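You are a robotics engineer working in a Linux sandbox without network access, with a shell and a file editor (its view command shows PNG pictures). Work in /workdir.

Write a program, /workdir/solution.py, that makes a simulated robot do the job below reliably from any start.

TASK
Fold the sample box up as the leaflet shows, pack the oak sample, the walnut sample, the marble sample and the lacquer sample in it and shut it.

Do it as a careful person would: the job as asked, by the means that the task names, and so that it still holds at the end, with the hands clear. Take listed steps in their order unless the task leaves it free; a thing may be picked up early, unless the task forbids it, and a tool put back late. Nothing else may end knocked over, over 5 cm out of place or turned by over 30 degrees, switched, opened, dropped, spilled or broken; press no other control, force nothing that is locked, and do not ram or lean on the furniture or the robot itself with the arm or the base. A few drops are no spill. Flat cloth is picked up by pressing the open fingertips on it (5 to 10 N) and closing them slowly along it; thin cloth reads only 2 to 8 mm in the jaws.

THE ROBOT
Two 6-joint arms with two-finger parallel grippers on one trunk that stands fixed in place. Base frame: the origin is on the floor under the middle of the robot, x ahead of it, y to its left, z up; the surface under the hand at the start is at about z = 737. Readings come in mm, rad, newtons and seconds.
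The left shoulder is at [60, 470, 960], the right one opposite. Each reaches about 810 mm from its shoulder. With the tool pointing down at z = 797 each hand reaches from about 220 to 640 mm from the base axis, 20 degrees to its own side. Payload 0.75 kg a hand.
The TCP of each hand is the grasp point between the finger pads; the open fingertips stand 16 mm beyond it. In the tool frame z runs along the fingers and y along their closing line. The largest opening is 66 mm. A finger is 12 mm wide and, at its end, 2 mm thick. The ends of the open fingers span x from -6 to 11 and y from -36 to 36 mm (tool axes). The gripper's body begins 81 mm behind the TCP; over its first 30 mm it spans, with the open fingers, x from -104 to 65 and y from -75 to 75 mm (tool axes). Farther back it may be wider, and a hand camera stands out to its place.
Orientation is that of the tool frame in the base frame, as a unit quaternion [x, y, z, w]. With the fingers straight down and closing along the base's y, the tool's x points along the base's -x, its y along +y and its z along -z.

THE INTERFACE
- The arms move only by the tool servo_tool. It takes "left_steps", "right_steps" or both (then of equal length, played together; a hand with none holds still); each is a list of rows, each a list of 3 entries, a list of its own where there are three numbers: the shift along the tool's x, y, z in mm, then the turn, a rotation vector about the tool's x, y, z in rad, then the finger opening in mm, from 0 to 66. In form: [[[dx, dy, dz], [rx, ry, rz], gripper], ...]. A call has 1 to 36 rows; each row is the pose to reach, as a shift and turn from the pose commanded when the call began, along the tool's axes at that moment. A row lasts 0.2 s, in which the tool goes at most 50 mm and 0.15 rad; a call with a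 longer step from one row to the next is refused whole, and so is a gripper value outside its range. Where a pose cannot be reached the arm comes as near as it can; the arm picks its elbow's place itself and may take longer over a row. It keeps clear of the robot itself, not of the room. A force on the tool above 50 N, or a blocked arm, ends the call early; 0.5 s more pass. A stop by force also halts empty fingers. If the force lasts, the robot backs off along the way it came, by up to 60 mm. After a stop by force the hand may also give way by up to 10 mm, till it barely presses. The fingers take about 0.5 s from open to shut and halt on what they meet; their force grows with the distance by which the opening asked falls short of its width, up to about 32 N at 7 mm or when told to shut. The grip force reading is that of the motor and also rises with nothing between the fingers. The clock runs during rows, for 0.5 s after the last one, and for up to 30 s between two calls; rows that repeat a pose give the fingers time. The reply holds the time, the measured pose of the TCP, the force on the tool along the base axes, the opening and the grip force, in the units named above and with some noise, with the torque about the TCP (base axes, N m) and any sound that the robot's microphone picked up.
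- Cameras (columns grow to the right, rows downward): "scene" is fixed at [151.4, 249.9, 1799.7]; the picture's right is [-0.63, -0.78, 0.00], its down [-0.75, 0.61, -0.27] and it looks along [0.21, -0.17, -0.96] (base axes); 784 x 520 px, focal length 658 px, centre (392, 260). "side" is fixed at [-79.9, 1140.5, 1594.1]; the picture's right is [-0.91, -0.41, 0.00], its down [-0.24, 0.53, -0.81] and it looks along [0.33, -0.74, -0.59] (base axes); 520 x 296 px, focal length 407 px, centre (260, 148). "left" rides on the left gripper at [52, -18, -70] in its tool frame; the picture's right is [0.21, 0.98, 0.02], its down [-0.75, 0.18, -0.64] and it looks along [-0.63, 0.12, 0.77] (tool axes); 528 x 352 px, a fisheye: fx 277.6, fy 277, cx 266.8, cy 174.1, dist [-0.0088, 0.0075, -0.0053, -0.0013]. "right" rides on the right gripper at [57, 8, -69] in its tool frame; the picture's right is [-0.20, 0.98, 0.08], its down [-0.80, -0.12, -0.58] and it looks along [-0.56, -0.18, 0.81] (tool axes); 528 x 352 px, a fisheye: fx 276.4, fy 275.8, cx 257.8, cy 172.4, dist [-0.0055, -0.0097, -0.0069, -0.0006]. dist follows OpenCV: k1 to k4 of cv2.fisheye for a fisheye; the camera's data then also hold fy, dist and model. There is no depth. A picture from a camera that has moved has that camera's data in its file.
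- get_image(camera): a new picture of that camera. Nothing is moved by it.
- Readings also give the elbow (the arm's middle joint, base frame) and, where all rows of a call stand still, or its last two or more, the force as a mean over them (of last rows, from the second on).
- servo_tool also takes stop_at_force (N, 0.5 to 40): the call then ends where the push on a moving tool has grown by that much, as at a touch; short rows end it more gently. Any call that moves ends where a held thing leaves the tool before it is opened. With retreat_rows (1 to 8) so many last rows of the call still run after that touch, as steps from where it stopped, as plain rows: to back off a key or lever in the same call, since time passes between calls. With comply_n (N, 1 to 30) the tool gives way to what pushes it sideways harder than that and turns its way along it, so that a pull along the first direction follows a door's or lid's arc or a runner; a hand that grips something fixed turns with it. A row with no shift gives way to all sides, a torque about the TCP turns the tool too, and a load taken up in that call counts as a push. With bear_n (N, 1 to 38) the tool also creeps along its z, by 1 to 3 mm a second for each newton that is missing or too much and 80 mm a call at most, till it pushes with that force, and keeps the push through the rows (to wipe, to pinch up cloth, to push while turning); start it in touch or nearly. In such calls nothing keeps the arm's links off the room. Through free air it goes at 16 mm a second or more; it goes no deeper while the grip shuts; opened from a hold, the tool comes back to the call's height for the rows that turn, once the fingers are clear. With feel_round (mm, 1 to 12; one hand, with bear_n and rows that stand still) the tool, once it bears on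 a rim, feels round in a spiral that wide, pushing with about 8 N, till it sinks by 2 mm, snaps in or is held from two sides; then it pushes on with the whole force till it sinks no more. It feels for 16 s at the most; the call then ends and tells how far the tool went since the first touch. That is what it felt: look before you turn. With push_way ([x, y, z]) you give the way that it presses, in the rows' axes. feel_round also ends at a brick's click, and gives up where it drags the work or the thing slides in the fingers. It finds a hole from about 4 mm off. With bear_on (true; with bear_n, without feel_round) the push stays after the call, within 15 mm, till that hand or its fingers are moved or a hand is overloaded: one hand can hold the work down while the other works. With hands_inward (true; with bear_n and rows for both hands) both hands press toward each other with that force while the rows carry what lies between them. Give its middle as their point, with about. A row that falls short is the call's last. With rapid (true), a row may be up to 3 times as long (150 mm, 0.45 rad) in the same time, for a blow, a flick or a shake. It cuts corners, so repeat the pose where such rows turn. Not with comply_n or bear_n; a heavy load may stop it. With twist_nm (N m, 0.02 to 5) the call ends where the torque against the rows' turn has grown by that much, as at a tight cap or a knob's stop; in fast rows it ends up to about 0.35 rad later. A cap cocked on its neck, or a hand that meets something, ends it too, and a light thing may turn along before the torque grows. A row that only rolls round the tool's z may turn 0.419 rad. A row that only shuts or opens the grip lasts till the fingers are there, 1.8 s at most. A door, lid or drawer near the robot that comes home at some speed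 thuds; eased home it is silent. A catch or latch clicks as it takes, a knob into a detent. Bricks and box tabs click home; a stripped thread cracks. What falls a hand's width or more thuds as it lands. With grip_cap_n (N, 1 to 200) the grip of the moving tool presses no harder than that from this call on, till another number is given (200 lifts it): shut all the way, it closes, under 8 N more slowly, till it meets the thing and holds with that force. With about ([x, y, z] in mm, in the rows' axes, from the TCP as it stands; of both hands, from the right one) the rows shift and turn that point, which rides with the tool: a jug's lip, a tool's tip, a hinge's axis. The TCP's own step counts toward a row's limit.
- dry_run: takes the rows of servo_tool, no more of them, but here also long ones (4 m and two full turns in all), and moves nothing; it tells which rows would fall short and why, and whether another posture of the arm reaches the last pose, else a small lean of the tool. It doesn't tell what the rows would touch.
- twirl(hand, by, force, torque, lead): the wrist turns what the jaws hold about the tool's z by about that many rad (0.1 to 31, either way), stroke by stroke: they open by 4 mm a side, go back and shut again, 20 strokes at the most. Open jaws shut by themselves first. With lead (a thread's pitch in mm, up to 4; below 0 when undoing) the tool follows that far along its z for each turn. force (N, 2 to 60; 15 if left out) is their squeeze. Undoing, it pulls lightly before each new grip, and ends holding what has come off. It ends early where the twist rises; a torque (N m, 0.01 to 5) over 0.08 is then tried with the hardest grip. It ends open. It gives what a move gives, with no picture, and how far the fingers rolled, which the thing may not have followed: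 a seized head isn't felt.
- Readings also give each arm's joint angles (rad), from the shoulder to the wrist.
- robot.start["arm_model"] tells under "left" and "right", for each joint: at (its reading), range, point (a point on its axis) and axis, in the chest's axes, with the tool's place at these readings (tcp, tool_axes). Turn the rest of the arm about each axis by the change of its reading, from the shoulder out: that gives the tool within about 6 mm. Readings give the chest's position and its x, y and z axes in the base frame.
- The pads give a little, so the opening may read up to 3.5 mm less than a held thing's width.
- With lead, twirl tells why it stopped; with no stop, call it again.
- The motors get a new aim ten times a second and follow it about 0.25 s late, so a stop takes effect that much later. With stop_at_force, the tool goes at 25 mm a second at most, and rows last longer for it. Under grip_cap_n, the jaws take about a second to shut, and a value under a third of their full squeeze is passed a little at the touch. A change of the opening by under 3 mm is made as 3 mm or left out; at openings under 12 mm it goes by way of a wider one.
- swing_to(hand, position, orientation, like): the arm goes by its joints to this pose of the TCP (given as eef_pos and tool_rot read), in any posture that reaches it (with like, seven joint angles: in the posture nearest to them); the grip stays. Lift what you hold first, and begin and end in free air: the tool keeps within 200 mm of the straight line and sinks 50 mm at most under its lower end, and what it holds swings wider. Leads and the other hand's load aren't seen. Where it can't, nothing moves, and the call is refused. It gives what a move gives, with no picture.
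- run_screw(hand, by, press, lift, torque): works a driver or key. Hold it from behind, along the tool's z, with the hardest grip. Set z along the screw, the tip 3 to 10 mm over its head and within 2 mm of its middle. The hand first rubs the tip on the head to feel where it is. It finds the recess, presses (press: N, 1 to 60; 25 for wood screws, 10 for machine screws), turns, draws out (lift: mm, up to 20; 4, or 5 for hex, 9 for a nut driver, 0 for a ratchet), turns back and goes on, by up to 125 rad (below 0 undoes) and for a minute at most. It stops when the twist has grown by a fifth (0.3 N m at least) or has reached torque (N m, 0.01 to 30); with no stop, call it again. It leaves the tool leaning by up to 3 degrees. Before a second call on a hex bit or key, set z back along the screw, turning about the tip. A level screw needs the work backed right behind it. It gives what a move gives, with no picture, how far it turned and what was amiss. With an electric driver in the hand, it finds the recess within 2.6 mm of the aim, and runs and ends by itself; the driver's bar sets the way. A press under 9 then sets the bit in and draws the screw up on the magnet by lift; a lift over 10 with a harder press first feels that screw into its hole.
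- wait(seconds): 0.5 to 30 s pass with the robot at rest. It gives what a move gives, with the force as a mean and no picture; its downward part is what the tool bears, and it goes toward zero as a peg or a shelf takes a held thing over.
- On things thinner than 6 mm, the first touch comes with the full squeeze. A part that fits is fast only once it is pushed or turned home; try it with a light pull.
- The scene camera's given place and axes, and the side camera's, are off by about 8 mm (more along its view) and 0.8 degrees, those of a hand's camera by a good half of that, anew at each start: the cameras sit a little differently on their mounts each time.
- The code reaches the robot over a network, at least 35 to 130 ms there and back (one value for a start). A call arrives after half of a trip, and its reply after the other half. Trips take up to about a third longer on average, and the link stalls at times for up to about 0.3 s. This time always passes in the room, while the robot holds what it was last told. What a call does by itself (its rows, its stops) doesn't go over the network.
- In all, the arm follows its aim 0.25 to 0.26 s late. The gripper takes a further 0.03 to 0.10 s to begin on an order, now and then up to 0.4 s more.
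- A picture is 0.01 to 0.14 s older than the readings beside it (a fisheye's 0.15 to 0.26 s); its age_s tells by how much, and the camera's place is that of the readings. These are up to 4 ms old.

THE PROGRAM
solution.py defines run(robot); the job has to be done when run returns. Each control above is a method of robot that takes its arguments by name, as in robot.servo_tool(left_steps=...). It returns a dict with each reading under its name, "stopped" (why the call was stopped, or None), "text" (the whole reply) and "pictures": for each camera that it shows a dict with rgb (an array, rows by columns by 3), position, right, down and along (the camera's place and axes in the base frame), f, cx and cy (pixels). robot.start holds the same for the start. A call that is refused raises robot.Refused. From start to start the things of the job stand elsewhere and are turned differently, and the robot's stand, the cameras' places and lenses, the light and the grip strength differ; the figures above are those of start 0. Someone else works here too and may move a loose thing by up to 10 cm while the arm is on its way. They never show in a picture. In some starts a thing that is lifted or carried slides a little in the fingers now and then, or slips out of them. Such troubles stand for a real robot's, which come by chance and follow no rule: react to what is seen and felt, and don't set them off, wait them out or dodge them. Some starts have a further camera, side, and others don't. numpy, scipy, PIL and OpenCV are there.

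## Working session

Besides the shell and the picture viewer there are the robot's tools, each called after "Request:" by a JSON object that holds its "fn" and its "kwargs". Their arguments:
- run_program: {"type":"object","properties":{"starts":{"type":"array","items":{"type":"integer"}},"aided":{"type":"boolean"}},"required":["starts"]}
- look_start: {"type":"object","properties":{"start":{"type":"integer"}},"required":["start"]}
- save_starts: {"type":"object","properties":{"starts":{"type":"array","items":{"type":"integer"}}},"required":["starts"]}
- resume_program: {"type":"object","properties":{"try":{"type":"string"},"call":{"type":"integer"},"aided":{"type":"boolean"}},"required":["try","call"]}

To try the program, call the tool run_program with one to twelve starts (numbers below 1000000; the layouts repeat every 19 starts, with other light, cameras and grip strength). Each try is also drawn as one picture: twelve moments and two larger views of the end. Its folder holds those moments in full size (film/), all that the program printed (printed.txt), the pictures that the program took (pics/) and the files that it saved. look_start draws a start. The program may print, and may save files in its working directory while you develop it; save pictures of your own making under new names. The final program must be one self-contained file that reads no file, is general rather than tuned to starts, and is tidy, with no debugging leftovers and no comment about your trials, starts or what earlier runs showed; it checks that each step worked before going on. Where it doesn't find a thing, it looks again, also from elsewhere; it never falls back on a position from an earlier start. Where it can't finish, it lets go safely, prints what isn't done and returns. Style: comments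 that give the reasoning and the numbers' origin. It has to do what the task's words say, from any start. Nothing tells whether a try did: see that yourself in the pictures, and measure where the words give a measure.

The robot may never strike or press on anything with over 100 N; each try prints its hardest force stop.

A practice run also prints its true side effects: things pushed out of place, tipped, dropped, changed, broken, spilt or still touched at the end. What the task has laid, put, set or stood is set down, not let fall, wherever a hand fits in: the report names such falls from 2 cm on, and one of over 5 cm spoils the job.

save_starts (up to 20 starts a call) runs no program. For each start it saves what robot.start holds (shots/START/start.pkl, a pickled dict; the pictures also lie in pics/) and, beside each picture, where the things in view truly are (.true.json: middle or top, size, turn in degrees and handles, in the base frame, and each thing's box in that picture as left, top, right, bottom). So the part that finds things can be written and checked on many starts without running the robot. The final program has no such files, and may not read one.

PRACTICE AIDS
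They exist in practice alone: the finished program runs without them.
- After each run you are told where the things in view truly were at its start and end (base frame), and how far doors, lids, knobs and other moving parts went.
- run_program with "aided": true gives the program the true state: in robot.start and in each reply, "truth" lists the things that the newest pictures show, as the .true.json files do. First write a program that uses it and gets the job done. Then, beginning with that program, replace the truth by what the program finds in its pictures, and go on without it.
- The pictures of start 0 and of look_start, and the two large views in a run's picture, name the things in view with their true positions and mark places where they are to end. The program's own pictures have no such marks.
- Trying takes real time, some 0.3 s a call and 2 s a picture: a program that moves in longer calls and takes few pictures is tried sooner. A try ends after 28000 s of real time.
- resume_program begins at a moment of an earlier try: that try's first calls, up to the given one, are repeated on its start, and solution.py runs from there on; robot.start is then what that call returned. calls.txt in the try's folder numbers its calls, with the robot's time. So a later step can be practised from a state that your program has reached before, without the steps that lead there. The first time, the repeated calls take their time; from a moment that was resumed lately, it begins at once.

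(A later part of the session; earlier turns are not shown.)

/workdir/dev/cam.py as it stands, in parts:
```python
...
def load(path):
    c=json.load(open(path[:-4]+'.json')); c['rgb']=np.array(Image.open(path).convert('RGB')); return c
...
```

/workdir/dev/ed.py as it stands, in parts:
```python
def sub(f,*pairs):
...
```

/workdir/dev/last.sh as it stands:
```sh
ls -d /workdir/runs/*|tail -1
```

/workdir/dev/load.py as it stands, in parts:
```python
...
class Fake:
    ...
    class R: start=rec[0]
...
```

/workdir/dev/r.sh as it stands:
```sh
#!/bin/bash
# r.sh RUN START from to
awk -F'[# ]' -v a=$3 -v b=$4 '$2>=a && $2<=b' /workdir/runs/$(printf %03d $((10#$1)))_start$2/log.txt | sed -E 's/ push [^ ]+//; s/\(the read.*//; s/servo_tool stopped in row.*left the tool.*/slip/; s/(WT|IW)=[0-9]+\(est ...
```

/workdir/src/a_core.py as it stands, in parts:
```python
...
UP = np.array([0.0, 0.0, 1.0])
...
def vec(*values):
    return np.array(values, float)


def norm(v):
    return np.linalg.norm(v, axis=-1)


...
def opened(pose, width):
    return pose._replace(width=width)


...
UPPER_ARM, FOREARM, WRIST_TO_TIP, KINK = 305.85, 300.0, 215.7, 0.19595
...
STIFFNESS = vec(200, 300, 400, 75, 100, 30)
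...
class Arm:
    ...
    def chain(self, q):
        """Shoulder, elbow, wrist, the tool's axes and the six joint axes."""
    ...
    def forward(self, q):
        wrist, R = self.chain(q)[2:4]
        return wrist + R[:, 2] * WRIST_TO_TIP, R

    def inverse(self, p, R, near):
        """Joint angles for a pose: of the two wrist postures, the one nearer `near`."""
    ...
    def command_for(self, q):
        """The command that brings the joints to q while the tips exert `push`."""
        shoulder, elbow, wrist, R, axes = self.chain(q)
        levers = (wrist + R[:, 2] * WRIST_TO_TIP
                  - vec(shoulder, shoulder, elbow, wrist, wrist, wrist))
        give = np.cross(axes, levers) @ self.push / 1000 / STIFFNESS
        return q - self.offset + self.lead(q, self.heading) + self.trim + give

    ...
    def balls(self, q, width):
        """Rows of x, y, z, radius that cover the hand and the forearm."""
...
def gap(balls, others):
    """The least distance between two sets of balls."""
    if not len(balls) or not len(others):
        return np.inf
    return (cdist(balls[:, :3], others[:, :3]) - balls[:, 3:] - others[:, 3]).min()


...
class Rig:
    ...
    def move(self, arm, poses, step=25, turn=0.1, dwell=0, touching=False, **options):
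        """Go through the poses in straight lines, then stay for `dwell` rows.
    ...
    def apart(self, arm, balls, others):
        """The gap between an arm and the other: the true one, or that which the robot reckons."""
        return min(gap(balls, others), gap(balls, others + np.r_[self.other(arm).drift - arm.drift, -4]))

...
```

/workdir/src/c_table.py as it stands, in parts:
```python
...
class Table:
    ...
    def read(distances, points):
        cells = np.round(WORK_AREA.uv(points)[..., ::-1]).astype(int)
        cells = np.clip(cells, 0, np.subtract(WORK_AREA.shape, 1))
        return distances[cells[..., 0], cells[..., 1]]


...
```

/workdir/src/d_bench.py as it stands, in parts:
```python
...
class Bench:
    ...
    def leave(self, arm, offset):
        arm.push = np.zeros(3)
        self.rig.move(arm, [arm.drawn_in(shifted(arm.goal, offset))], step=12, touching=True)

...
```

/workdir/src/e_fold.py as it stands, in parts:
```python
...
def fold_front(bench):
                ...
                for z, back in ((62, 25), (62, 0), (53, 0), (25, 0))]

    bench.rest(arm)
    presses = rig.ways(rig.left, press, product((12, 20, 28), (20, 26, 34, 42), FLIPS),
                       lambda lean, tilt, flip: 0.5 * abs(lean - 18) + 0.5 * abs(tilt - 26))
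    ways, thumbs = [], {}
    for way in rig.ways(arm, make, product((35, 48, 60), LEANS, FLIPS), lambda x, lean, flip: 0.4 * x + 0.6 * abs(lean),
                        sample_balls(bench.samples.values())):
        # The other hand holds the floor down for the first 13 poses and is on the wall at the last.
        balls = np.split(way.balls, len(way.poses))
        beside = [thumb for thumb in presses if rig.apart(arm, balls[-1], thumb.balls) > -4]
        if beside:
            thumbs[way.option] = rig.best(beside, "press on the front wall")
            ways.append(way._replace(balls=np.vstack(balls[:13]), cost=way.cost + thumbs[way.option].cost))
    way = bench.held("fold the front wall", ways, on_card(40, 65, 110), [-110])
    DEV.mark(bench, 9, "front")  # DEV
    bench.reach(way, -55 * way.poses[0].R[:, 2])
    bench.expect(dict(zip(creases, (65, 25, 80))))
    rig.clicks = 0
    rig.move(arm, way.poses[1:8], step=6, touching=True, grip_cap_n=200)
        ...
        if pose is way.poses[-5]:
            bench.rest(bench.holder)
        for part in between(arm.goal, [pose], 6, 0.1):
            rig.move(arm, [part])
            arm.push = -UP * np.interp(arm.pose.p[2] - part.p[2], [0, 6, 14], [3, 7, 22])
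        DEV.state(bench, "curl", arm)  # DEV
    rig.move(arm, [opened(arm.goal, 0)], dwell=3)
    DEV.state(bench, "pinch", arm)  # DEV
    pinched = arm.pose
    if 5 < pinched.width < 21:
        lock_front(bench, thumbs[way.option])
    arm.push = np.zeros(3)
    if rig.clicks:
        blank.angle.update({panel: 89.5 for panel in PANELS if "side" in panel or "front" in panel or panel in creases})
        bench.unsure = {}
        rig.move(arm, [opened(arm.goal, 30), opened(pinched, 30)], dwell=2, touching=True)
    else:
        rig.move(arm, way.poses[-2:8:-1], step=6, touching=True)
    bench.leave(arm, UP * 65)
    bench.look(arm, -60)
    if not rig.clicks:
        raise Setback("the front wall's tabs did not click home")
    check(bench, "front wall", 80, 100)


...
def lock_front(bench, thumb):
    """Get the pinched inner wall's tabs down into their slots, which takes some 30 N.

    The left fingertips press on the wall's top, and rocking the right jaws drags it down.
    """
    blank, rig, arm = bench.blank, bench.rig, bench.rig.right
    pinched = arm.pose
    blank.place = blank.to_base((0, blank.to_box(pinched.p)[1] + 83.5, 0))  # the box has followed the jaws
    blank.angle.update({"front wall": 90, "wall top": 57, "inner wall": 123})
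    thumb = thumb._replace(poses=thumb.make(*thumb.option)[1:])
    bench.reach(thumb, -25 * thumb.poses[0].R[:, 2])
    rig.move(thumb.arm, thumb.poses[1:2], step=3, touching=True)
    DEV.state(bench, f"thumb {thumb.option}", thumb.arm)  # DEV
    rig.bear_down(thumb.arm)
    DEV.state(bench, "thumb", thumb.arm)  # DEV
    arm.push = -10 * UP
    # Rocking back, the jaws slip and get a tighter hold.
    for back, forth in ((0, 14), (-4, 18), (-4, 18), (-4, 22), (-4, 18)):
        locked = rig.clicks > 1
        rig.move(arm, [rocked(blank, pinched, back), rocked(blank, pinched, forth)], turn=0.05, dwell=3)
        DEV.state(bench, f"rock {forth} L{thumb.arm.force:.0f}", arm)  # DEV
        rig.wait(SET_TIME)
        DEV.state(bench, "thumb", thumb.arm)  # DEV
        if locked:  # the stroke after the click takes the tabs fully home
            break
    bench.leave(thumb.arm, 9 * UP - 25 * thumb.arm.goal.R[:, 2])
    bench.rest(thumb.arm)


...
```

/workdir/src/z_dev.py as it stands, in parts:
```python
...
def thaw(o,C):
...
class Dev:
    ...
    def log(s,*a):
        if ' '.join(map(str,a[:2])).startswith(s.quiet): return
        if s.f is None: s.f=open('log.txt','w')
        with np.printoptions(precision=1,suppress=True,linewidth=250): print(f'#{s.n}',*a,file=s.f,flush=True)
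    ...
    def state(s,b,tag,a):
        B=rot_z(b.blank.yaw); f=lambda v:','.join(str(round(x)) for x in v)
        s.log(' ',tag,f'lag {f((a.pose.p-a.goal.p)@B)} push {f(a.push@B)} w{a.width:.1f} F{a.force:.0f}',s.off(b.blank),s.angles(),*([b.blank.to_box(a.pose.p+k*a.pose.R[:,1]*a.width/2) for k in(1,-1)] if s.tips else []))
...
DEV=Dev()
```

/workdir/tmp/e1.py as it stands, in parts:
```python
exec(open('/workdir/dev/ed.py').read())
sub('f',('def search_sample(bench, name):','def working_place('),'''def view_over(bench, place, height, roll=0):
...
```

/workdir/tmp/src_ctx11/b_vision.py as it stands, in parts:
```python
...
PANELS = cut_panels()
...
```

```bash
cd /workdir && dev/r.sh 108 8 505 562; dev/r.sh 108 5 652 682; dev/r.sh 108 12 678 706; grep -n "thumb (" runs/102_*/log.txt runs/094_*/log.txt | cut -c1-100; grep -n "held fold the front wall" runs/102_*/log.txt runs/094_*/log.txt runs/108*/log.txt| cut -c1-160
```

```text
#508 up lag 2,-1,1 w61.9 F10 err -2,-2,0,-1 FW=86 WT=10 IW=35 LFE=89
#511 curl lag 1,0,1 w62.1 F12 err -2,-2,0,-1 FW=91 WT=14 IW=44 RFE=96 LFE=96
#514 curl lag 1,2,2 w62.2 F10 err -2,-2,0,-1 IW=64
#515 curl lag 1,1,1 w54.7 F6 err -2,-2,0,-1 FW=88 WT=16 IW=76 RFE=89 LFE=89
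#517 curl lag 1,2,6 w47.3 F2 err -2,-2,0,-1 WT=14 IW=86
#521 !! slip
#522 curl lag 1,4,4 w40.0 F11 err -2,-2,0,-1 IW=107 RS=82 LS=82
#524 !! slip
#525 curl lag 0,4,5 w30.9 F13 err -2,0,0,-1 FW=90 WT=16 IW=118 RS=84 LS=84
#527 curl lag 0,4,4 w22.4 F15 err -3,1,0,-1 tilt1 WT=31
#529 curl lag 0,3,2 w11.2 F13 err -3,1,0,-1 WT=50 IW=123 RS=87 LS=87
#530 pinch lag 0,1,1 w8.2 F9 err -3,1,0,-1 WT=57
#536 tight travel left [-10, -11, -12, -11, -13]
#539 thumb (20, 26, 1) lag 1,-1,2 w0.0 F12 err -3,0,0,-1 IW=120
#543 thumb lag 1,-1,2 w0.0 F39 err -3,0,0,-1 WT=60
#544 rock 14 L33 lag -1,5,-1 w12.2 F9 err -3,0,0,-1 WT=75 IW=105
#545 thumb lag 1,0,0 w0.0 F33 err -3,0,0,0 WT=77 IW=103
#546 !! servo_tool heard: click, click
#546 rock 18 L32 lag -1,6,-4 w14.6 F8 err -3,0,0,0 WT=88 IW=92 RS=89 LS=89
#547 thumb lag 0,1,-1 w0.0 F33 err -3,1,0,0 
#548 rock 18 L34 lag -1,5,-4 w14.6 F8 err -3,1,0,0 WT=94 IW=87
#549 thumb lag 0,1,-2 w0.0 F35 err -3,1,0,0 
#550 !! servo_tool left hand out of reach, approached as far as the arm can: row 9 (row 9: the arm would meet the other arm; short by 4.0 mm and 0.0 rad)
#550 SETBACK the left arm was stopped: out of reach
#551 !! servo_tool left hand out of reach, approached as far as the arm can: row 1 (row 1: the arm would meet the other arm; short by 8.0 mm and 0.017 rad)
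#552 !! servo_tool right hand out of reach, approached as far as the arm can: row 1 (row 1: the arm would meet the other arm; short by 6.0 mm and 0.017 rad)
#552 SETBACK the right arm was stopped: out of reach
#553 !! servo_tool left hand out of reach, approached as far as the arm can: row 1 (row 1: the arm would meet the other arm; short by 8.0 mm and 0.017 rad)
#561 tight travel right [-1, -9, -1, -11, -2]

#653 !! dry_run left hand would fall short: row 17, 18, 19, 20 (row 17: the arm would meet the other arm; short by 16.0 mm and 0.0 rad; another posture of the arm reaches
#655 tight travel left [-111, -12, -113, -12, -14]
#661 thumb (20, 42, 1) lag 2,-1,4 w0.0 F4 err -2,1,-1,0 
#665 thumb lag 3,-1,2 w0.0 F35 err -2,1,-1,0 WT=60 IW=120
#666 !! servo_tool heard: click, click
#666 rock 14 L32 lag 0,4,-1 w11.4 F13 err -3,2,-1,0 WT=81 IW=100
#667 thumb lag 2,1,0 w0.0 F33 err -2,2,-1,0 
#668 rock 18 L33 lag -1,4,-3 w13.4 F14 err -3,2,-1,1 WT=94 IW=87 RS=90 LS=90
#669 thumb lag 2,1,-2 w0.0 F35 err -3,2,-1,1 
#670 !! servo_tool left hand out of reach, approached as far as the arm can: row 8 (row 8: the arm would meet the other arm; short by 7.0 mm and 0.017 rad)
#670 SETBACK the left arm was stopped: out of reach
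#671 !! servo_tool left hand out of reach, approached as far as the arm can: row 1 (row 1: the arm would meet the other arm; short by 7.0 mm and 0.0 rad)
#672 !! servo_tool right hand out of reach, approached as far as the arm can: row 1 (row 1: the arm would meet the other arm; short by 8.0 mm and 0.017 rad)
#672 SETBACK the right arm was stopped: out of reach
#673 !! servo_tool left hand out of reach, approached as far as the arm can: row 1 (row 1: the arm would meet the other arm; short by 7.0 mm and 0.017 rad)
#681 tight travel right [3, -10, -9, -6, 1]

#681 tight travel left [-99, 2, -18, 2, 0]
#686 thumb (28, 42, 1) lag -1,-1,2 w0.0 F10 err -4,-3,-2,-2 
#690 thumb lag 0,-1,0 w0.0 F36 err -4,-3,-2,-2 WT=60 IW=120 RS=88 LS=88
#691 rock 14 L32 lag 0,4,-1 w11.9 F11 err -4,-3,-2,-1 WT=78 IW=103
#692 !! wait heard: click, click
#692 thumb lag -1,0,-2 w0.0 F34 err -4,-3,-2,-1 
#693 rock 18 L31 lag 0,4,-4 w14.3 F8 err -5,-1,-2,-1 WT=92 IW=88
#694 thumb lag -2,0,-3 w0.0 F31 err -5,-1,-2,-1 
#695 !! servo_tool left hand out of reach, approached as far as the arm can: row 8 (row 8: the arm would meet the other arm; short by 13.0 mm and 0.017 rad)
#695 SETBACK the left arm was stopped: out of reach
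#696 !! servo_tool left hand out of reach, approached as far as the arm can: row 1 (row 1: the arm would meet the other arm; short by 8.0 mm and 0.017 rad)
#698 SETBACK swing_to was refused: it found no way there; nothing moved
#702 !! dry_run left hand would fall short: row 1, 2, 3, 4, 5, 6, 7, 8, 9, 10, 11, 12, 13 (row 1: the arm would meet the other arm; short by 25.0 mm and 0.07 rad; another
#703 !! dry_run left hand would fall short: row 2, 3, 4, 5, 6, 7, 8, 9, 10, 11, 12, 13, 14, 15 (row 2: the arm would meet the other arm; short by 20.0 mm and 0.0 rad; ano
#704 !! dry_run left hand would fall short: row 1, 2, 3, 4, 5, 6, 7, 8, 9, 10, 11, 12, 13, 14, 15, 16, 17, 18, 19, 20 (row 1: the arm would meet the other arm; short by 5
#706 tight travel left [-133, -127, -154, 4, -12]

runs/102_start10/log.txt:167:#648   thumb (20, 34, 1) lag 0,0,1 push 0,0,0 w0.0 F4 err -3,1,0,0 WT=5
runs/102_start4/log.txt:125:#441   thumb (20, 34, 1) lag 1,-1,2 push 0,0,0 w0.0 F10 err -1,0,1,0 til
runs/102_start7/log.txt:153:#510   thumb (20, 34, 1) lag 1,2,1 push 0,0,0 w0.0 F7 err -8,3,-1,-1 til
runs/102_start8/log.txt:172:#551   thumb (20, 26, 1) lag 0,-2,3 push 0,0,0 w0.0 F10 err 1,1,-2,0 
runs/102_start10/log.txt:155:#608 held fold the front wall (35, 0, -1) 35 ((0, 40, 2), 0, 0, -1, 66.0) 22 29 False
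runs/102_start4/log.txt:112:#404 held fold the front wall (35, 0, -1) 32 ((0, 40, 2), 0, 0, -1, 66.0) 22 29 False
runs/102_start7/log.txt:141:#472 held fold the front wall (35, 0, -1) 22 ((0, 40, 2), 0, 0, -1, 66.0) 23 22 False
runs/102_start8/log.txt:142:#472 held fold the front wall (35, -10, -1) 26 ((0, 40, 2), 0, 0, -1, 66.0) 21 26 False
runs/102_start8/log.txt:158:#514 held fold the front wall (48, 0, -1) 37 ((0, 40, 2), 0, 0, -1, 66.0) 17 27 False
runs/094_start4/log.txt:116:#424 held fold the front wall (10, -1) 24 ((40, 2), 0, 0, -1, 66.0) 20 24 False
runs/094_start4/log.txt:132:#468 held fold the front wall (10, -1) 4 ((40, 2), 0, 0, 1, 66.0) 20 4 False
runs/094_start4/log.txt:153:#539 held fold the front wall (10, -1) 28 ((40, 2), 0, 0, -1, 66.0) 20 28 False
runs/094_start4/log.txt:186:#630 held fold the front wall (10, -1) 25 ((40, 2), 0, 0, -1, 66.0) 20 25 False
runs/094_start6/log.txt:137:#522 held fold the front wall (10, -1) 14 ((40, 2), 0, 0, -1, 66.0) 25 14 False
runs/094_start7/log.txt:120:#455 held fold the front wall (10, -1) 24 ((40, 2), 0, 0, -1, 66.0) 20 24 False
runs/094_start7/log.txt:136:#501 held fold the front wall (10, -1) 12 ((40, 2), 0, 0, -1, 66.0) 21 12 False
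runs/094_start7/log.txt:148:#546 held fold the front wall (10, -1) 24 ((40, 2), 0, 0, -1, 66.0) 21 24 False
runs/094_start7/log.txt:160:#588 held fold the front wall (10, -1) 27 ((40, 2), 0, 0, -1, 66.0) 21 27 False
runs/094_start9/log.txt:141:#473 held fold the front wall (10, -1) 16 ((40, 2), 0, 0, -1, 66.0) 23 16 False
runs/108_start11/log.txt:119:#460 held fold the front wall (35, 0, -1) 26 ((0, 40, 2), 0, 0, -1, 66.0) 24 26 False
runs/108_start11/log.txt:147:#536 held fold the front wall (35, 0, -1) 26 ((0, 40, 2), 0, 15, -1, 66.0) 15 25 False
runs/108_start11/log.txt:184:#628 held fold the front wall (35, 10, -1) 25 ((0, 40, 2), 0, 15, -1, 66.0) 16 25 False
runs/108_start11/log.txt:216:#707 held fold the front wall (35, 10, -1) 24 ((0, 40, 2), 0, 15, -1, 66.0) 16 24 False
runs/108_start11/log.txt:252:#803 held fold the front wall (35, 10, -1) 19 ((0, 40, 2), 0, 0, -1, 66.0) 20 19 False
runs/108_start12/log.txt:173:#635 held fold the front wall (60, -20, -1) 7 ((0, 40, 2), 0, 0, -1, 66.0) 24 7 False
runs/108_start12/log.txt:225:#801 held fold the front wall (35, -10, -1) 1 ((0, 40, 2), 0, 0, -1, 66.0) 14 1 False
runs/108_start12/log.txt:252:#895 held fold the front wall (35, -10, -1) 2 ((0, 40, 2), 0, 0, -1, 66.0) 15 2 False
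runs/108_start5/log.txt:149:#617 held fold the front wall (35, -10, -1) 23 ((0, 40, 2), 0, 0, -1, 66.0) 23 23 False
runs/108_start5/log.txt:183:#709 held fold the front wall (35, 0, -1) 22 ((0, 40, 2), 0, 15, 1, 66.0) 15 22 False
runs/108_start5/log.txt:206:#793 held fold the front wall (35, 0, -1) 25 ((0, 40, 2), 0, 15, -1, 66.0) 15 25 False
runs/108_start5/log.txt:233:#885 held fold the front wall (35, 0, -1) 21 ((0, 40, 2), 0, 0, -1, 66.0) 24 21 False
runs/108_start8/log.txt:131:#493 held fold the front wall (48, 0, -1) 30 ((0, 40, 2), 0, 0, -1, 66.0) 22 28 False
runs/108_start8/log.txt:171:#602 held fold the front wall (35, 0, -1) 36 ((0, 40, 2), 0, 15, -1, 66.0) 14 24 False
```

```bash
cd /workdir && diff tmp/src_ctx11/e_fold.py src/e_fold.py | grep -n -i -A3 -B3 "thumb" | cut -c1-200 | head -70
```

```text
13->         return [Pose(blank.to_base((-60, -82.5, z)) - back * R[:, 2], R, 0)  # the soft arm is commanded to the last
14->                 for z, back in ((62, 25), (62, 0), (53, 0), (25, 0))]
15-248c250
16:<         beside = [thumb for thumb in presses if gap(balls[-1], thumb.balls) > -2]
17----
18:>         beside = [thumb for thumb in presses if rig.apart(arm, balls[-1], thumb.balls) > -4]
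19-302,303c304,305
20:<     thumb = thumb._replace(poses=thumb.make(*thumb.option))
21:<     bench.reach(thumb, -45 * thumb.poses[0].R[:, 2])
22----
23:>     thumb = thumb._replace(poses=thumb.make(*thumb.option)[1:])
24:>     bench.reach(thumb, -25 * thumb.poses[0].R[:, 2])
25-318c320
26:<     bench.leave(thumb.arm, -50 * thumb.arm.goal.R[:, 2])
27----
28:>     bench.leave(thumb.arm, 9 * UP - 25 * thumb.arm.goal.R[:, 2])
```

```bash
cd /workdir && cat dev/kin3.py; cat dev/load.py | head -40; ls dev; ls runs | tail -30 | tr '\n' ' '
```

```text
exec(open('/workdir/dev/kin.py').read().split('for a in sys.argv[1:]')[0])
C=carry
def carry(b,name,goal,ways):
    s=b.samples[name]; w=max(ways,key=lambda w:b.rig.merit(w,w.margin)); LL.append(f"{name[0]}{s.p[0]:.0f},{s.p[1]:.0f}>{goal.p[0]:.0f},{goal.p[1]:.0f} {w.arm.name[0].upper()}{w.option[0]}m{w.margin:.0f}"); C(b,name,goal,ways)
TT=pickle.load(open('/workdir/tmp/tables.pkl','rb'))
for a in sys.argv[1:]:
    LL=[]; F=sorted(glob.glob(f'/workdir/runs/*_start{a}/state_1.pkz'))
    if F and F[-1]>'/workdir/runs/07': b=thaw(pickle.loads(zlib.decompress(open(F[-1],'rb').read()))[0],{})
    elif int(a) in TT:
        b=Bench(Fake(int(a))); b.table,b.blank,F=TT[int(a)]; b.samples=name_samples(F,list(SAMPLE_COLOURS)); b.rig.obstacles=b.table.obstacles; b.rig.table_z=b.table.z
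        for arm in b.rig.arms: b.rest(arm)
    else: continue
    PAT='xxx'; go(b,a); print('  ',' | '.join(LL))
import glob,json,pickle,sys,time
for _f in sorted(glob.glob('/workdir/src/*.py')): exec(compile(open(_f).read(),_f,'exec'))
from PIL import Image
np.set_printoptions(precision=2,suppress=True,linewidth=220)
DEV.f=sys.stdout
class Fake:
    Refused=KeyError
    def __init__(s,n):
        s.start=pickle.load(open(f'/workdir/shots/{n}/start.pkl','rb')); s.T={}
        for f in glob.glob(f'/workdir/shots/{n}/pics/*.true.json'):
            for t in json.load(open(f))['things']: s.T[t['name']]=t
def sheet(ims,cols,out='/workdir/tmp/s.png'):
    ims=list(ims); ims+=[ims[0]*0]*(-len(ims)%cols)
    Image.fromarray(np.vstack([np.hstack(ims[i:i+cols]) for i in range(0,len(ims),cols)])).save(out)
def replay(d):
    rec,T=pickle.load(open(d+'/rec.pkl','rb'))
    class R: start=rec[0]
    rig=Rig(R); V0=[View(p,rig,getattr(rig,k,None)) for k,p in rec[0]['pictures'].items()]; M={v.arm.name:v.on_tool for v in V0 if v.arm}; V=[]
    def home(a): a.reading=a.posture(Pose(vec(290,330*a.side,960),hand_axes(90),66))
    for r in rec[1:]:
        (k,p),=r['pictures'].items(); [home(a) for a in rig.arms]; a=getattr(rig,k,None)
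        if a:
            Rt=from_rotvec(to_rotvec(vec(p['right'],p['down'],p['along']).T))@M[k][1].T; a.reading=a.posture(Pose(p['position']-Rt@M[k][0],Rt,66))
        V.append(View(p,rig,a))
    for v in V0: v.learn_colours(WORK_AREA.at_height(737))
    b=Blank([0,0,737],0); search_blank(V0,b)
    for v in V0+V: v.learn_colours(WORK_AREA.at_height(737),b.to_base(np.mgrid[-80:80:10,-170:300:10,3:4].T[0]))
    return rig,V0,V,T,b
def overlay(v,b,e=None):
    im=v.rgb.copy(); im[v.hidden>0]=im[v.hidden>0]//2+[60,0,0]
    for u in v.project(b.rim()[0]): cv2.circle(im,tuple(np.round(np.clip(u,-999,999)).astype(int).tolist()),0,(255,0,255),-1)
    for u in (e or find_edges(v,b,4)).uv: cv2.circle(im,tuple(np.round(u).astype(int).tolist()),1,(0,255,0),-1)
    return im
def load_look(f):
    st,vs,T,fresh=pickle.loads(zlib.decompress(open(f,'rb').read())); C={}; b=thaw(st,C); views=thaw(vs,C)
    rim,outward,_=b.blank.rim()
    for v in views: v.develop(); v.learn_colours(b.table.bare(b.blank),(rim-10*outward)[None])
    t=T.get('sample box')
    true=t and Blank([*t['centre'][:2],b.blank.place[2]],t['yaw'],{n:T[n]['now'] for n in PANELS if 'now' in T.get(n,{})})
    return b,views,true,fresh
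build.py
cam.py
e1.py
e10.py
e11.py
e12.py
e13.py
e14.py
e15.py
e16.py
e17.py
e18.py
e19.py
e2.py
e20.py
e21.py
e22.py
e23.py
e24.py
e3.py
e4.py
e5.py
e6.py
e7.py
e8.py
e9.py
ed.py
f1.py
jfit.py
jl.py
kin.py
kin0.py
kin2.sh
kin3.py
l.sh
last.sh
lib0.py
lib1.py
lib2.py
load.py
logs.sh
maps.py
mk.py
off.py
ov.py
ov_fn.py
plan.py
plot.py
prim.py
pry.sh
pry2.py
r.sh
restep.txt
sheet.py
slide.py
sum.py
tip.py
trk.py
vis0.py
093_start1 094_start4 094_start5 094_start6 094_start7 094_start8 094_start9 095_start8 096_start8 097_start8 098_start8 099_start8 100_start8 101_start8 102_start10 102_start12 102_start4 102_start5 102_start7 102_start8 103_start5 104_start8 105_start8 107_start7 108_start11 108_start12 108_start13 108_start18 108_start5 108_start8 
```

```bash
cd /workdir && cat > dev/e25.py <<'E'
exec(open('/workdir/dev/load.py').read())
for run,n in (('108_start8',549),('108_start5',669),('108_start11',516),('108_start12',694),('102_start10',657),('102_start4',452),('102_start7',519),('102_start8',560)):
    d='/workdir/runs/'+run
    b=thaw(pickle.loads(zlib.decompress(open(d+'/state_9.pkz','rb').read()))[0],{})
    J=np.loadtxt(d+'/joints.txt'); r=b.rig
    L=[l for l in open(d+'/log.txt') if ' rock ' in l and int(l.split()[0][1:])<=n]; n=int(L[-1].split()[0][1:])
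    S={}
    for a in r.arms:
        row=J[(J[:,0]<=n)&(J[:,1]==a.side)][-1]; S[a.name]=dict(goal=row[4:10],q=row[10:16],cmd=row[16:22]-a.offset,head=row[22:28],trim=row[28:34])
    a=r.left; g=S['left']['goal']; p,R=a.forward(g)
    a.trim=S['left']['trim']; a.push=np.zeros(3)
    out=[]
    for off in (0*UP,9*UP-25*R[:,2],-50*R[:,2]):
        q=a.inverse(p+off,R,g); a.heading=np.sign(q-g); c=a.command_for(q)
        A=a.balls(c,0); A[:,:3]-=a.shift; B=r.right.balls(S['right']['cmd'],14); B[:,:3]-=r.right.shift
        D=cdist(A[:,:3],B[:,:3])-A[:,3:]-B[:,3]; o=np.argsort(D.ravel())[:3]
        out.append([(int(i//len(B)),int(i%len(B)),round(D.ravel()[i])) for i in o]+[round(gap(a.balls(q,0),r.right.balls(S['right']['q'],14)))])
    print(run,n,*out,'drift',r.left.drift.round(),r.right.drift.round(),sep='\n   ' if 0 else ' ')
E
python3 dev/e25.py
```

```text
108_start8 548 [(4, 15, 3), (11, 18, 6), (6, 15, 10), 16] [(11, 18, -10), (11, 19, -4), (17, 20, 5), 20] [(11, 18, 1), (11, 19, 4), (17, 20, 14), 27] drift [5. 3. 2.] [-7. 10. -1.]
108_start5 668 [(11, 18, -16), (17, 20, -9), (2, 15, -8), 6] [(11, 18, -9), (17, 20, -5), (11, 19, -1), 16] [(11, 18, 7), (17, 20, 8), (11, 19, 10), 27] drift [5. 2. 2.] [-2.  4. -2.]
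108_start11 515 [(11, 18, 2), (4, 15, 8), (11, 19, 13), 0] [(11, 18, -1), (11, 19, 2), (17, 20, 22), 10] [(11, 18, 11), (11, 19, 13), (17, 20, 34), 19] drift [-3. -7.  1.] [ 2. -3.  1.]
108_start12 693 [(2, 15, -6), (4, 15, -4), (11, 18, 0), 3] [(17, 20, -22), (11, 18, -15), (17, 19, -7), -2] [(17, 20, -7), (11, 18, 2), (17, 21, 7), 11] drift [ 8. 10.  4.] [0. 2. 6.]
102_start10 655 [(4, 15, 3), (2, 15, 11), (6, 15, 13), 13] [(17, 20, 18), (2, 15, 20), (17, 21, 20), 22] [(17, 21, 29), (17, 20, 31), (0, 15, 33), 33] drift [0. 0. 0.] [0. 0. 0.]
102_start4 448 [(4, 15, 13), (2, 15, 18), (6, 15, 24), 11] [(11, 19, 21), (11, 18, 28), (0, 15, 28), 21] [(11, 19, 33), (0, 15, 41), (11, 18, 42), 33] drift [0. 0. 0.] [0. 0. 0.]
102_start7 519 [(11, 18, 7), (11, 19, 8), (4, 15, 16), 12] [(11, 19, 4), (11, 18, 9), (17, 21, 22), 22] [(11, 19, 15), (11, 18, 21), (17, 21, 32), 33] drift [0. 0. 0.] [0. 0. 0.]
102_start8 558 [(11, 18, -17), (11, 19, -6), (17, 20, -4), 13] [(11, 18, -15), (11, 19, -14), (17, 20, -5), 17] [(11, 19, -6), (11, 18, -3), (17, 21, 3), 24] drift [0. 0. 0.] [0. 0. 0.]
```

```bash
cd /workdir && cat dev/ed.py && python3 - <<'E'
exec(open('/workdir/dev/ed.py').read())
sub('e',
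'''        # The other hand holds the floor down for the first 13 poses and is on the wall at the last.
        balls = np.split(way.balls, len(way.poses))
        beside = [thumb for thumb in presses if rig.apart(arm, balls[-1], thumb.balls) > -4]
''','''        # The other hand holds the floor down for the first 13 poses, comes to the wall
        # at the last but one and presses on it at the last.
        balls = np.split(way.balls, len(way.poses))
        beside = [thumb for thumb in presses if rig.apart(arm, balls[-2], thumb.balls) > 0
                  and rig.apart(arm, balls[-1], np.split(thumb.balls, 2)[1]) > -4]
''',
('''    pinched = arm.pose
    if 5 < pinched.width < 21:''','''    bench.leave(arm, UP * 65)'''),
'''    if 5 < arm.width < 21:
        lock_front(bench, thumbs[way.option])
    if not rig.clicks:
        arm.push = np.zeros(3)
        rig.move(arm, way.poses[-4:8:-1], step=6, touching=True)
''',
'''        DEV.state(bench, "thumb", thumb.arm)  # DEV
        if locked:  # the stroke after the click takes the tabs fully home
            break
''','''        DEV.state(bench, "thumb", thumb.arm)  # DEV
        if rig.clicks:
            blank.angle.update({panel: 89.5 for panel in PANELS if re.search("side|front|top|inner", panel)})
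            bench.unsure = {}
        if locked:  # the stroke after the click takes the tabs fully home
            break
    # The rocked hand's forearm hangs over the other hand, so it goes upright first.
    arm.push = np.zeros(3)
    rig.move(arm, [opened(arm.goal, 30), opened(pinched, 30)], dwell=2, touching=True)
''')
E
grep -n "5 < arm.width" -A12 src/e_fold.py; python3 -c "
exec(open('/workdir/dev/load.py').read()); print(list(PANELS))"
```

```text
def sub(f,*pairs):
    import glob
    p=glob.glob(f'/workdir/src/{f}_*.py')[0] if len(f)==1 else f; s=open(p).read()
    for a,b in zip(pairs[::2],pairs[1::2]):
        if isinstance(a,tuple):
            i=s.index(a[0]); j=s.index(a[1],i+1) if a[1] else len(s); s=s[:i]+b+s[j:]
        else:
            assert s.count(a)==1,(s.count(a),a); s=s.replace(a,b)
    open(p,'w').write(s)
275:    if 5 < arm.width < 21:
276-        lock_front(bench, thumbs[way.option])
277-    if not rig.clicks:
278-        arm.push = np.zeros(3)
279-        rig.move(arm, way.poses[-4:8:-1], step=6, touching=True)
280-    bench.leave(arm, UP * 65)
281-    bench.look(arm, -60)
282-    if not rig.clicks:
283-        raise Setback("the front wall's tabs did not click home")
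284-    check(bench, "front wall", 80, 100)
285-
286-
287-def rocked(blank, pose, angle):
['floor', 'front wall', 'wall top', 'inner wall', 'back wall', 'lid', 'flap', 'right side', 'left side', 'right front ear', 'left front ear', 'right back ear', 'left back ear', 'right wing', 'left wing']
```

```bash
cd /workdir && sed -n '/^def working_place/,/^def spare_places/p' src/f_pack.py; sed -n 1,30p src/f_pack.py; dev/r.sh 108 18 60 135; dev/r.sh 108 8 385 412
```

```text
def working_place(bench, wanted):
    """The blank as near to a wanted place as the table and the leaflet's stand allow."""
    table, z = bench.table, bench.blank.place[2]
    borne, clear = (np.pad(points, [(0, 0), (0, 1)]) for points in (wanted.borne, wanted.clear))
    flat = np.vstack([RIM, clear])
    changes = sorted(product(range(-16, 81, 8), range(-24, 161, 8), range(-12, 45, 4)),
                     key=lambda change: norm(vec(*change) * [1.3 if change[0] > 0 else 3, 1, 2.5]))
    for change in changes:
        x, y, yaw = np.add(wanted[:3], change)
        blank = Blank((x, y, z), yaw)
        if (table.read(table.inside, blank.to_base(borne)).min() >= 8
                and table.read(table.from_stand, blank.to_base(flat)).min() >= 25):
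            return blank
    raise GiveUp("the table has no room for the blank within reach of both hands")


def pushes(bench, goal):
    """Pushes on the blank's edge, those that bring it nearest to `goal` first.

    A thing that drags on the table goes along the push and turns by the push's moment
    about its middle. If it is also pressed where it is pushed, it goes without turning,
    and the push may slant much more. Each push is a rim point's index, whether it
    presses, and the blank's places on its way.
    """
    blank, table = bench.blank, bench.table
    rim, outward, _ = blank.rim()
    outline, samples = blank.to_box(rim[::3]), sample_balls(bench.samples.values())
    beside = table.read(distance_map(filled(WORK_AREA.uv(rim), WORK_AREA.shape)), rim + 14 * outward)
    straight = norm(sum(np.roll(outward, k, axis=0) for k in (-1, 0, 1))) > 2.9

    def room(place):
        points = place.to_base(outline)
        return min(table.read(table.from_stand, points).min(), gap(np.pad(points, [(0, 0), (0, 1)]), samples),
                   table.read(table.inside, place.to_base(DRAG_MIDDLE)) - 70)

    def astray(place):
        # The edge toward the robot is the hardest to get at, so x counts most.
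        off = (goal.to_base(DRAG_MIDDLE) - place.to_base(DRAG_MIDDLE)) * [2.5, 1, 0]
        return np.hypot(norm(off), np.radians(wrap(goal.yaw - place.yaw)) * DRAG_RADIUS)

    def finger_room(place, index):
        tip = place.to_base(RIM[index] + 8 * RIM_NORMAL[index])
        return min(table.read(table.inside, tip) - 8, tip[0] - PLATFORM_X - 30)

    found, least_room = [], min(room(blank), 6)
    for index in np.flatnonzero((rim[:, 2] < blank.place[2] + CARD) & straight & (beside > 9))[::2]:
        for pressed, slant in [*product([False], (0, 14, -14)), *product([True], range(-60, 61, 15))]:
            motion = -rot_z(slant) @ RIM_NORMAL[index]
            if not pressed:
                motion = motion + np.cross(RIM[index] - DRAG_MIDDLE, motion) * UP / DRAG_RADIUS
            places, step = [blank], motion / norm(motion) * np.clip(astray(blank) / 9, 3, 15)
            while len(places) < 11 and finger_room(blank, index) > 0:
                place = places[-1].slid(step * [1, 1, 0], np.degrees(step[2] / DRAG_RADIUS), DRAG_MIDDLE)
                if astray(place) > astray(places[-1]) or finger_room(place, index) < 0 or room(place) < least_room:
                    break
                places.append(place)
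            gain = astray(blank) - astray(places[-1])
            if gain > 2:
                found.append((gain * (1 - abs(slant) / 300), index, pressed, places))
    return [entry[1:] for entry in sorted(found, key=lambda entry: -entry[0])]


def push_blank(bench, goal):
    """Push the blank toward `goal` with a finger's pad; tells whether any useful push was within reach.

    Pressing alone would not do: the fingers may grip card no better than the table does.
    """
    rig = bench.rig
    for index, pressed, places in pushes(bench, goal):
        def make(lean, flip):
            def at(place, off, z):
                edge, outward = RIM[index] * [1, 1, 0] + UP * z, RIM_NORMAL[index]
                if pressed:  # one tip on the card carries the other 1 mm over the table
                    return place.touch(edge + outward * (off - 22) + UP * CARD, bearing(outward), lean, -5, flip, 22, -1)
                return place.touch(edge + outward * off, bearing(outward), lean, -8, flip, OPEN, 1)

            return [at(places[0], 7, 10), at(places[0], 7, 0), *[at(place, 3 * pressed, 0) for place in places]]

        ways = [way for arm in rig.arms for way in rig.ways(
            arm, make, product((0, 15, -15, 30, -30, 42, -42), FLIPS), lambda lean, flip: 0.3 * abs(lean),
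            bench.things() - [0, 0, 0, 8])]
        if ways:
            way = bench.alone("push the blank", ways)
            bench.reach(way, UP * 60)
            (bench.drag if pressed else bench.skim)(way.arm, way.poses[1:])
            DEV.state(bench, f"pushed {pressed} {RIM[index][:2].round()} to {places[-1].place[:2].round()} {places[-1].yaw:.0f}", way.arm)  # DEV
            bench.leave(way.arm, UP * 70)
            bench.blank.place, bench.blank.yaw = places[-1].place, places[-1].yaw
            bench.look(way.arm, 70)
            return True
    return False


def slide_box(bench, wanted, leeway):
    """Bring the box to a working place, unless it is within `leeway` mm of it."""
    blank, goal = bench.blank, working_place(bench, wanted)

    def astray():
        return max(norm(goal.place - blank.place), 3 * abs(wrap(goal.yaw - blank.yaw)))

    for count in range(10):
        if astray() < (8 + count if count else leeway):
            break
        DEV.log("goal", goal.place, goal.yaw)  # DEV
        clear_samples(bench, [wanted, RIGHT_PLACE])
        if not push_blank(bench, goal):
            break
    if astray() > 30:
        raise Setback("the blank does not get to its place")


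def clear_samples(bench, stops):
    """Put aside the samples that lie where the blank will pass or the hands will work."""
    grid, places = WORK_AREA, [working_place(bench, stop) for stop in stops]
    rims = [place.folded(bench.blank.angle).rim()[0] for place in [bench.blank, *places]]
    swept = sum(filled(grid.uv(rim), grid.shape) for ends in zip(rims, rims[1:]) for rim in np.linspace(*ends, 12))
    for stop, place in zip(stops, places):
        cv2.fillConvexPoly(swept, grid.uv(place.to_base([(x, y, 0) for x, y in stop.clear])).astype(np.int32), 1)
    free = distance_map(swept)
    for name in sorted(bench.samples, key=lambda name: bench.samples[name].p[1]):
        if bench.table.read(free, sample_balls([bench.samples[name]])).min() < (12 if name in bench.put_aside else 26):
            sight_sample(bench, name)
            # The raised lid will be in the left hand's way, so the right hand's places go first.
            bring(bench, name, lambda: (spare_places(bench, name, free, [bench.rig.right])
                                        or spare_places(bench, name, free, [bench.rig.left])))
            bench.put_aside.add(name)


def spare_places(bench, name, free, arms):


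# ---------------------------------------------------------------- making room and packing

# Where the box is worked on: first well within the left hand's reach, then within the
# right's (about 590 mm from a shoulder at this height). `borne` are the points of the box
# frame that need the table under them there: where fingers press and where samples lie.
# `clear` outlines where fingers go low beside the blank: at the sides, then in front.
Place = namedtuple("Place", "x y yaw borne clear")
LEFT_PLACE = Place(404, 76, 0, mirrored([(40, -60), (95, 0), (95, 60), (10, 200)]), mirrored([(160, -70), (160, 70)]))
RIGHT_PLACE = Place(392, -35, 0, mirrored([(10, -140), (60, -60), (60, 87), (10, 300)]),
                    mirrored([(30, -300), (45, -180)]))
# The middle of the blank's area, and the area's mean distance from there.
DRAG_MIDDLE, DRAG_RADIUS = vec(0, 68, 0), 160


def take_stock(bench):
    """Find the blank, the table, the leaflet's stand and the samples."""
    for arm in bench.rig.arms:
        bench.rest(arm)
    views = [bench.picture()] + [bench.view_from(arm, vec(330, 250 * arm.side, 1170),
                                                 vec(420, 150 * arm.side, TABLE_Z)) for arm in bench.rig.arms]
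    for view in views:
        view.learn_colours(WORK_AREA.at_height(TABLE_Z))
    search_blank(views, bench.blank, range(-180, 180, 4))
    # Views from different heights and rolls tell the joints' errors apart.
    views = bench.survey([(250, 330, 0), (70, 380, -80), (-100, 330, -130),
                          (-280, 380, 0), (-100, 300, 80), (70, 280, 130)])
    scene = bench.picture()
    if place_fixed_camera(scene, bench.blank):
#61 down lag -1,-1,-1 w65.5 F5 err -1,3,-2,1 
#62 gripped lag 0,0,-1 w44.8 F14 err -1,3,-2,1 
#66 put lag 1,-2,0 w44.8 F5 err -1,3,-2,1 
#68 sample walnut [ 540. -250.] moved 0 0.96 err [1. 6.] 1
#70 sample oak [ 382.5 -178.5] moved 2 0.97 err [-1.5 3.5] 1
#70 plan carry the oak sample right (0, 0, 1, 0) 48 48
#73 sample oak [ 385.5 -178.5] moved 3 0.96 err [1.5 3.5] 1
#78 down lag -1,-3,-1 w65.8 F5 err -1,3,-2,1 
#79 gripped lag 0,-4,-1 w44.8 F8 err -1,3,-2,1 
#83 put lag -1,-1,0 w44.8 F7 err -1,3,-2,1 
#85 sample oak [ 380. -390.] moved 0 0.97 err [3. 4.] 1
#86 plan blank left (-15, 1) 40 40
#93 SETBACK the blank does not slide
#94 !! servo_tool stopped in row 2 (left hand): the force on the tool passed its limit at 72 N 
#102 look 0.99 [333. 54.] -7 err -1,2,-2,0 
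#102 goal [404. 76. 731.4] 0
#102 plan blank left (-15, 1) 44 44
#109 SETBACK the blank does not slide
#116 look 0.99 [333. 54.] -7 err -2,3,-2,0 
#116 goal [404. 76. 731.4] 0
#116 plan blank left (-15, 1) 44 44
#125 SETBACK the blank does not slide
#126 !! servo_tool stopped in row 2 (left hand): the force on the tool passed its limit at 65 N 
#134 look 0.99 [334. 53.] -7 err -1,3,-2,0 
#134 goal [404. 76. 731.4] 0
#134 plan blank left (42, -1) 2 2
#134 tight travel left [-3, -4, -5, -4, -6]

#387 look 0.98 [374. -25.] -3 err -1,1,0,-1 
#387 goal [392. -35. 730.3] 0
#387 plan blank left (0, 1) 43 43
#394 SETBACK the blank does not slide
#401 look 0.97 [374. -26.] -3 err -1,1,1,-1 
```

```bash
cd /workdir && cat dev/tip.py; python3 dev/tip.py 88 94 runs/108_start18; python3 dev/tip.py 388 395 runs/108_start8; grep -h "pushed True" runs/108_*/log.txt runs/10[3-7]*/log.txt | cut -c1-110
```

```text
import subprocess
exec(open('/workdir/dev/load.py').read())
R=sys.argv[3] if sys.argv[3:] else subprocess.getoutput('dev/last.sh'); a0,a1=map(int,sys.argv[1:3])
d=np.loadtxt(R+'/joints.txt')
L=[f for f in sorted(glob.glob(R+'/look_*.pkz'))]; f=([x for x in L if int(x[-8:-4])<=a0] or L[:1])[-1]
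b,_,true,_=load_look(f); k=true or b.blank
np.set_printoptions(precision=1)
for r in d[(d[:,0]>=a0)&(d[:,0]<=a1)]:
    a=b.rig.left if r[1]>0 else b.rig.right
    g,q,c=(k.to_box(a.forward(x)[0]) for x in(r[4:10],r[10:16],r[16:22]-r[37:43]))
    print(int(r[0]),a.name[0],'goal',g,'is',q-g,'cmd',c-g,'push',r[34:37])
88 l goal [-77.1 318.6  13.6] is [-3.7  0.4  0.6] cmd [-6.7  1.3 -3.5] push [0. 0. 0.]
89 l goal [-77.1 318.6  13.6] is [-0.2  0.   0.7] cmd [ 2.  -0.4 -2.3] push [0. 0. 0.]
90 l goal [-77.1 318.6   3.6] is [ 0.7 -0.9  0.3] cmd [ 2.  -0.5 -2.9] push [0. 0. 0.]
91 l goal [-77.1 318.6   3.6] is [ 1.8 -1.3 -0.9] cmd [-0.1  0.1 -4.9] push [-0. -0. -8.]
92 l goal [-73.3 317.5   2.7] is [-1.9 -0.3 -0.1] cmd [-1.4 -0.6 -4.8] push [-0. -0. -8.]
93 l goal [-58.7 321.1   2.7] is [-14.5  -4.    0.2] cmd [-1.2  0.7 -5.1] push [-0. -0. -8.]
388 l goal [-67.6 323.9  72.2] is [-1.2  0.6 -0.7] cmd [-1.4  1.4  3.1] push [0. 0. 0.]
389 l goal [-67.6 323.9  12.2] is [-0.9 -0.2  0.7] cmd [-6.7  3.3 -5.8] push [0. 0. 0.]
390 l goal [-67.6 323.9   2.2] is [-1.2 -0.4 -0.2] cmd [-6.4  3.5 -6.2] push [0. 0. 0.]
391 l goal [-67.6 323.9   2.2] is [-1.3 -0.4 -1.2] cmd [-9.5  5.5 -9.1] push [-0. -0. -8.]
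392 l goal [-63.8 322.7   1. ] is [-4.5  0.7  0.2] cmd [-3.9  4.  -7.4] push [-0. -0. -8.]
393 l goal [-60.1 320.4   1. ] is [-7.4  2.9  0.2] cmd [-4.   4.  -7.5] push [-0. -0. -8.]
394 l goal [-56.5 318.1   1. ] is [-10.6   5.1   0.3] cmd [-4.   4.1 -7.6] push [-0. -0. -8.]
395 l goal [-67.1 323.2   3.2] is [-0.4  0.1 -0.4] cmd [-1.4  0.1  3.9] push [0. 0. 0.]
#348   pushed True [-100.  285.] to [398. -39.] 4 lag 3,3,0 push 0,0,-8 w21.1 F17 err -7,101,0,-3 
#623   pushed True [-100.  285.] to [391. -36.] -1 lag -2,2,0 push 0,0,-8 w21.1 F30 err -15,14,-1,0 
#161   pushed True [131. 131.] to [381. 135.] 43 lag 1,3,0 push 0,0,-8 w21.9 F15 err 7,132,1,5 
#192   pushed True [118. 278.] to [433.  22.] 37 lag 1,3,1 push 0,0,-8 w21.6 F15 err 17,129,1,1 
#208   pushed True [  44. -191.] to [432.  60.] 35 lag 0,-8,0 push 0,0,-8 w22.1 F20 err -29,-24,2,-3 
#630   pushed True [118. 278.] to [423.  22.] 15 lag 1,2,0 push 0,0,-8 w21.9 F9 err 4,5,-2,-1 
#742   pushed True [-120.  170.] to [417.  19.] 10 lag -1,-2,0 push 0,0,-8 w21.9 F10 err -6,-13,-2,1 
#860   pushed True [-122.  174.] to [421.  23.] 12 lag 1,-4,0 push 0,0,-8 w22.1 F11 err 1,-51,-2,2 
#135   pushed True [138.  92.] to [414.  65.] 7 lag -1,-1,0 push 0,0,-8 w22.3 F13 err 60,-21,0,-5 
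#258   pushed True [122. 174.] to [408.  78.] 4 lag 1,-2,0 push 0,0,-8 w22.1 F15 err 27,-12,1,-1 
#350   pushed True [122. 174.] to [404.  74.] -0 lag 0,-3,0 push 0,0,-8 w22.3 F15 err 18,-4,1,-1 
#124   pushed True [ -88. -160.] to [423. 268.] 49 lag -4,1,0 push 0,0,-8 w21.8 F19 err -74,78,0,-3 
#498   pushed True [-100.  285.] to [412. -12.] 6 lag 1,2,0 push 0,0,-8 w21.8 F12 err 5,78,-2,-2 
#704   pushed True [-100.  285.] to [406. -14.] 3 lag 0,0,0 push 0,0,-8 w21.6 F17 err -23,22,-1,-1 
#775   pushed True [-122.  174.] to [412.  -6.] 2 lag -1,0,0 push 0,0,-8 w22.0 F10 err 4,-58,-1,2 
#848   pushed True [-122.  174.] to [405.  -9.] -1 lag -2,-1,0 push 0,0,-8 w22.3 F9 err 2,-52,-1,1 
#596   pushed True [114. 280.] to [393. -34.] 0 lag 3,6,0 push 0,0,-8 w21.2 F15 err 4,1,0,1 
#128   pushed True [-140.  -29.] to [408. 256.] 48 lag -4,1,0 push 0,0,-8 w21.8 F18 err -68,55,1,-9 
#166   pushed True [140. -68.] to [421. 202.] 58 lag 3,0,0 push 0,0,-8 w21.6 F17 err 35,63,1,2 
```

```bash
cd /workdir && cat > dev/e26.py <<'E'
exec(open('/workdir/dev/load.py').read())
for d in sorted(glob.glob('/workdir/runs/1*')):
    if int(d.split('/')[-1][:3])<int(sys.argv[1]): continue
    b=thaw(pickle.loads(zlib.decompress(open(sorted(glob.glob(d+'/state_*.pkz'))[-1],'rb').read()))[0],{})
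    J=np.loadtxt(d+'/joints.txt'); r=b.rig
    on=(J[:,36]==-8)&(J[:,0]<9999); i=0
    while i<len(J):
        if not on[i]: i+=1; continue
        j=i
        while j<len(J) and on[j] and J[j,1]==J[i,1]: j+=1
        a=r.left if J[i,1]>0 else r.right
        G=np.array([a.forward(x[4:10])[0] for x in J[i:j]]); Q=np.array([a.forward(x[10:16])[0] for x in J[i:j]])
        if j-i>2 and G[0,2]<b.blank.place[2]+10:
            u=G[-1]-G[-2]; u[2]=0; u/=norm(u); rr=[]
            for x in J[[i,j-1]]:
                s,e,w,R,ax=a.chain(x[4:10]); Jt=np.cross(ax,w+R[:,2]*WRIST_TO_TIP-vec(s,s,e,w,w,w)); C=Jt.T@(Jt/STIFFNESS[:,None])/1000
                F=np.linalg.solve(C,u); rr.append(round(-F[2]/(F@u),1))
            print(d[-10:],int(J[i,0]),a.name[0],'dist',round(norm((G[0]-a.shoulder)[:2])),'ratio',*rr,'lag',*((G-Q)@u)[1:].round().astype(int))
        i=j
E
python3 dev/e26.py 103
```

```text
103_start5 120 l dist 379 ratio 0.1 0.3 lag 2 2 3 3 3 3 3 3
103_start5 155 l dist 473 ratio 0.6 0.6 lag 2 3 3 3 2 3 2 3 2 3 2Traceback (most recent call last):
  File "/workdir/dev/e26.py", line 4, in <module>
    b=thaw(pickle.loads(zlib.decompress(open(sorted(glob.glob(d+'/state_*.pkz'))[-1],'rb').read()))[0],{})
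                                             ~~~~~~~~~~~~~~~~~~~~~~~~~~~~~~~~~~~^^^^
IndexError: list index out of range
```

```bash
cd /workdir && python3 dev/e26.py 108
```

```text
08_start11 338 l dist 260 ratio 0.5 0.6 lag 3 6 5 5 4 4 4 4 4 4
08_start11 618 l dist 314 ratio 1.2 1.1 lag 4 4 4 4 3
08_start12 145 l dist 230 ratio 0.8 0.8 lag 0 4 4 2 3 2 3 3 4 3 3 3 2 2 3 3
08_start12 173 l dist 233 ratio 0.7 0.9 lag 3 2 2 3 3 3 2 3 3 3 3 3 3 2 3 3 2 3 3
08_start12 625 l dist 436 ratio -0.3 -0.3 lag 4 2 3 3 2
08_start12 736 l dist 373 ratio -0.4 -0.4 lag 4 2 1 1 2 2
08_start12 851 l dist 414 ratio -0.5 -0.5 lag 1 4 3 4 3 3 3 3 4
08_start13 124 l dist 637 ratio -0.5 -0.5 lag 1 0 0 0 0 1 1 0 1 1 0
08_start13 253 l dist 533 ratio -0.5 -0.6 lag 2 2 2 1 2
08_start13 345 l dist 532 ratio -0.5 -0.6 lag 1 1 2 1 2
08_start18 91 l dist 254 ratio 1.2 1.2 lag 2 15
08_start18 107 l dist 256 ratio 1.2 1.2 lag 5 11
08_start18 123 l dist 256 ratio 1.2 1.2 lag 4 18
08_start18 141 l dist 289 ratio 0.1 0.2 lag 4 10 12
08_start18 155 l dist 289 ratio 0.1 0.2 lag 3 10 13
08_start18 172 l dist 285 ratio 0.1 0.2 lag 3 11
108_start5 107 l dist 493 ratio 0.6 0.6 lag 1 4 4 4 4 4 3 3 3 3 3 4 4 4 3 4 3
108_start5 488 l dist 264 ratio 0.5 0.7 lag 2 2 2 1 2 2 3 3 3 3
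108_start5 698 l dist 291 ratio 1.2 1.1 lag 1 0 0 0 1 0
108_start5 765 l dist 434 ratio -0.7 -0.8 lag 4 2 2 1 2 2 1 1 2 0
108_start5 838 l dist 427 ratio -0.7 -0.8 lag 1 1 2 2 1 1 0 1 1 1
108_start8 391 l dist 309 ratio 1.2 1.1 lag 4 8 12
108_start8 592 l dist 501 ratio -0.2 -0.2 lag 4 7 4 7
```

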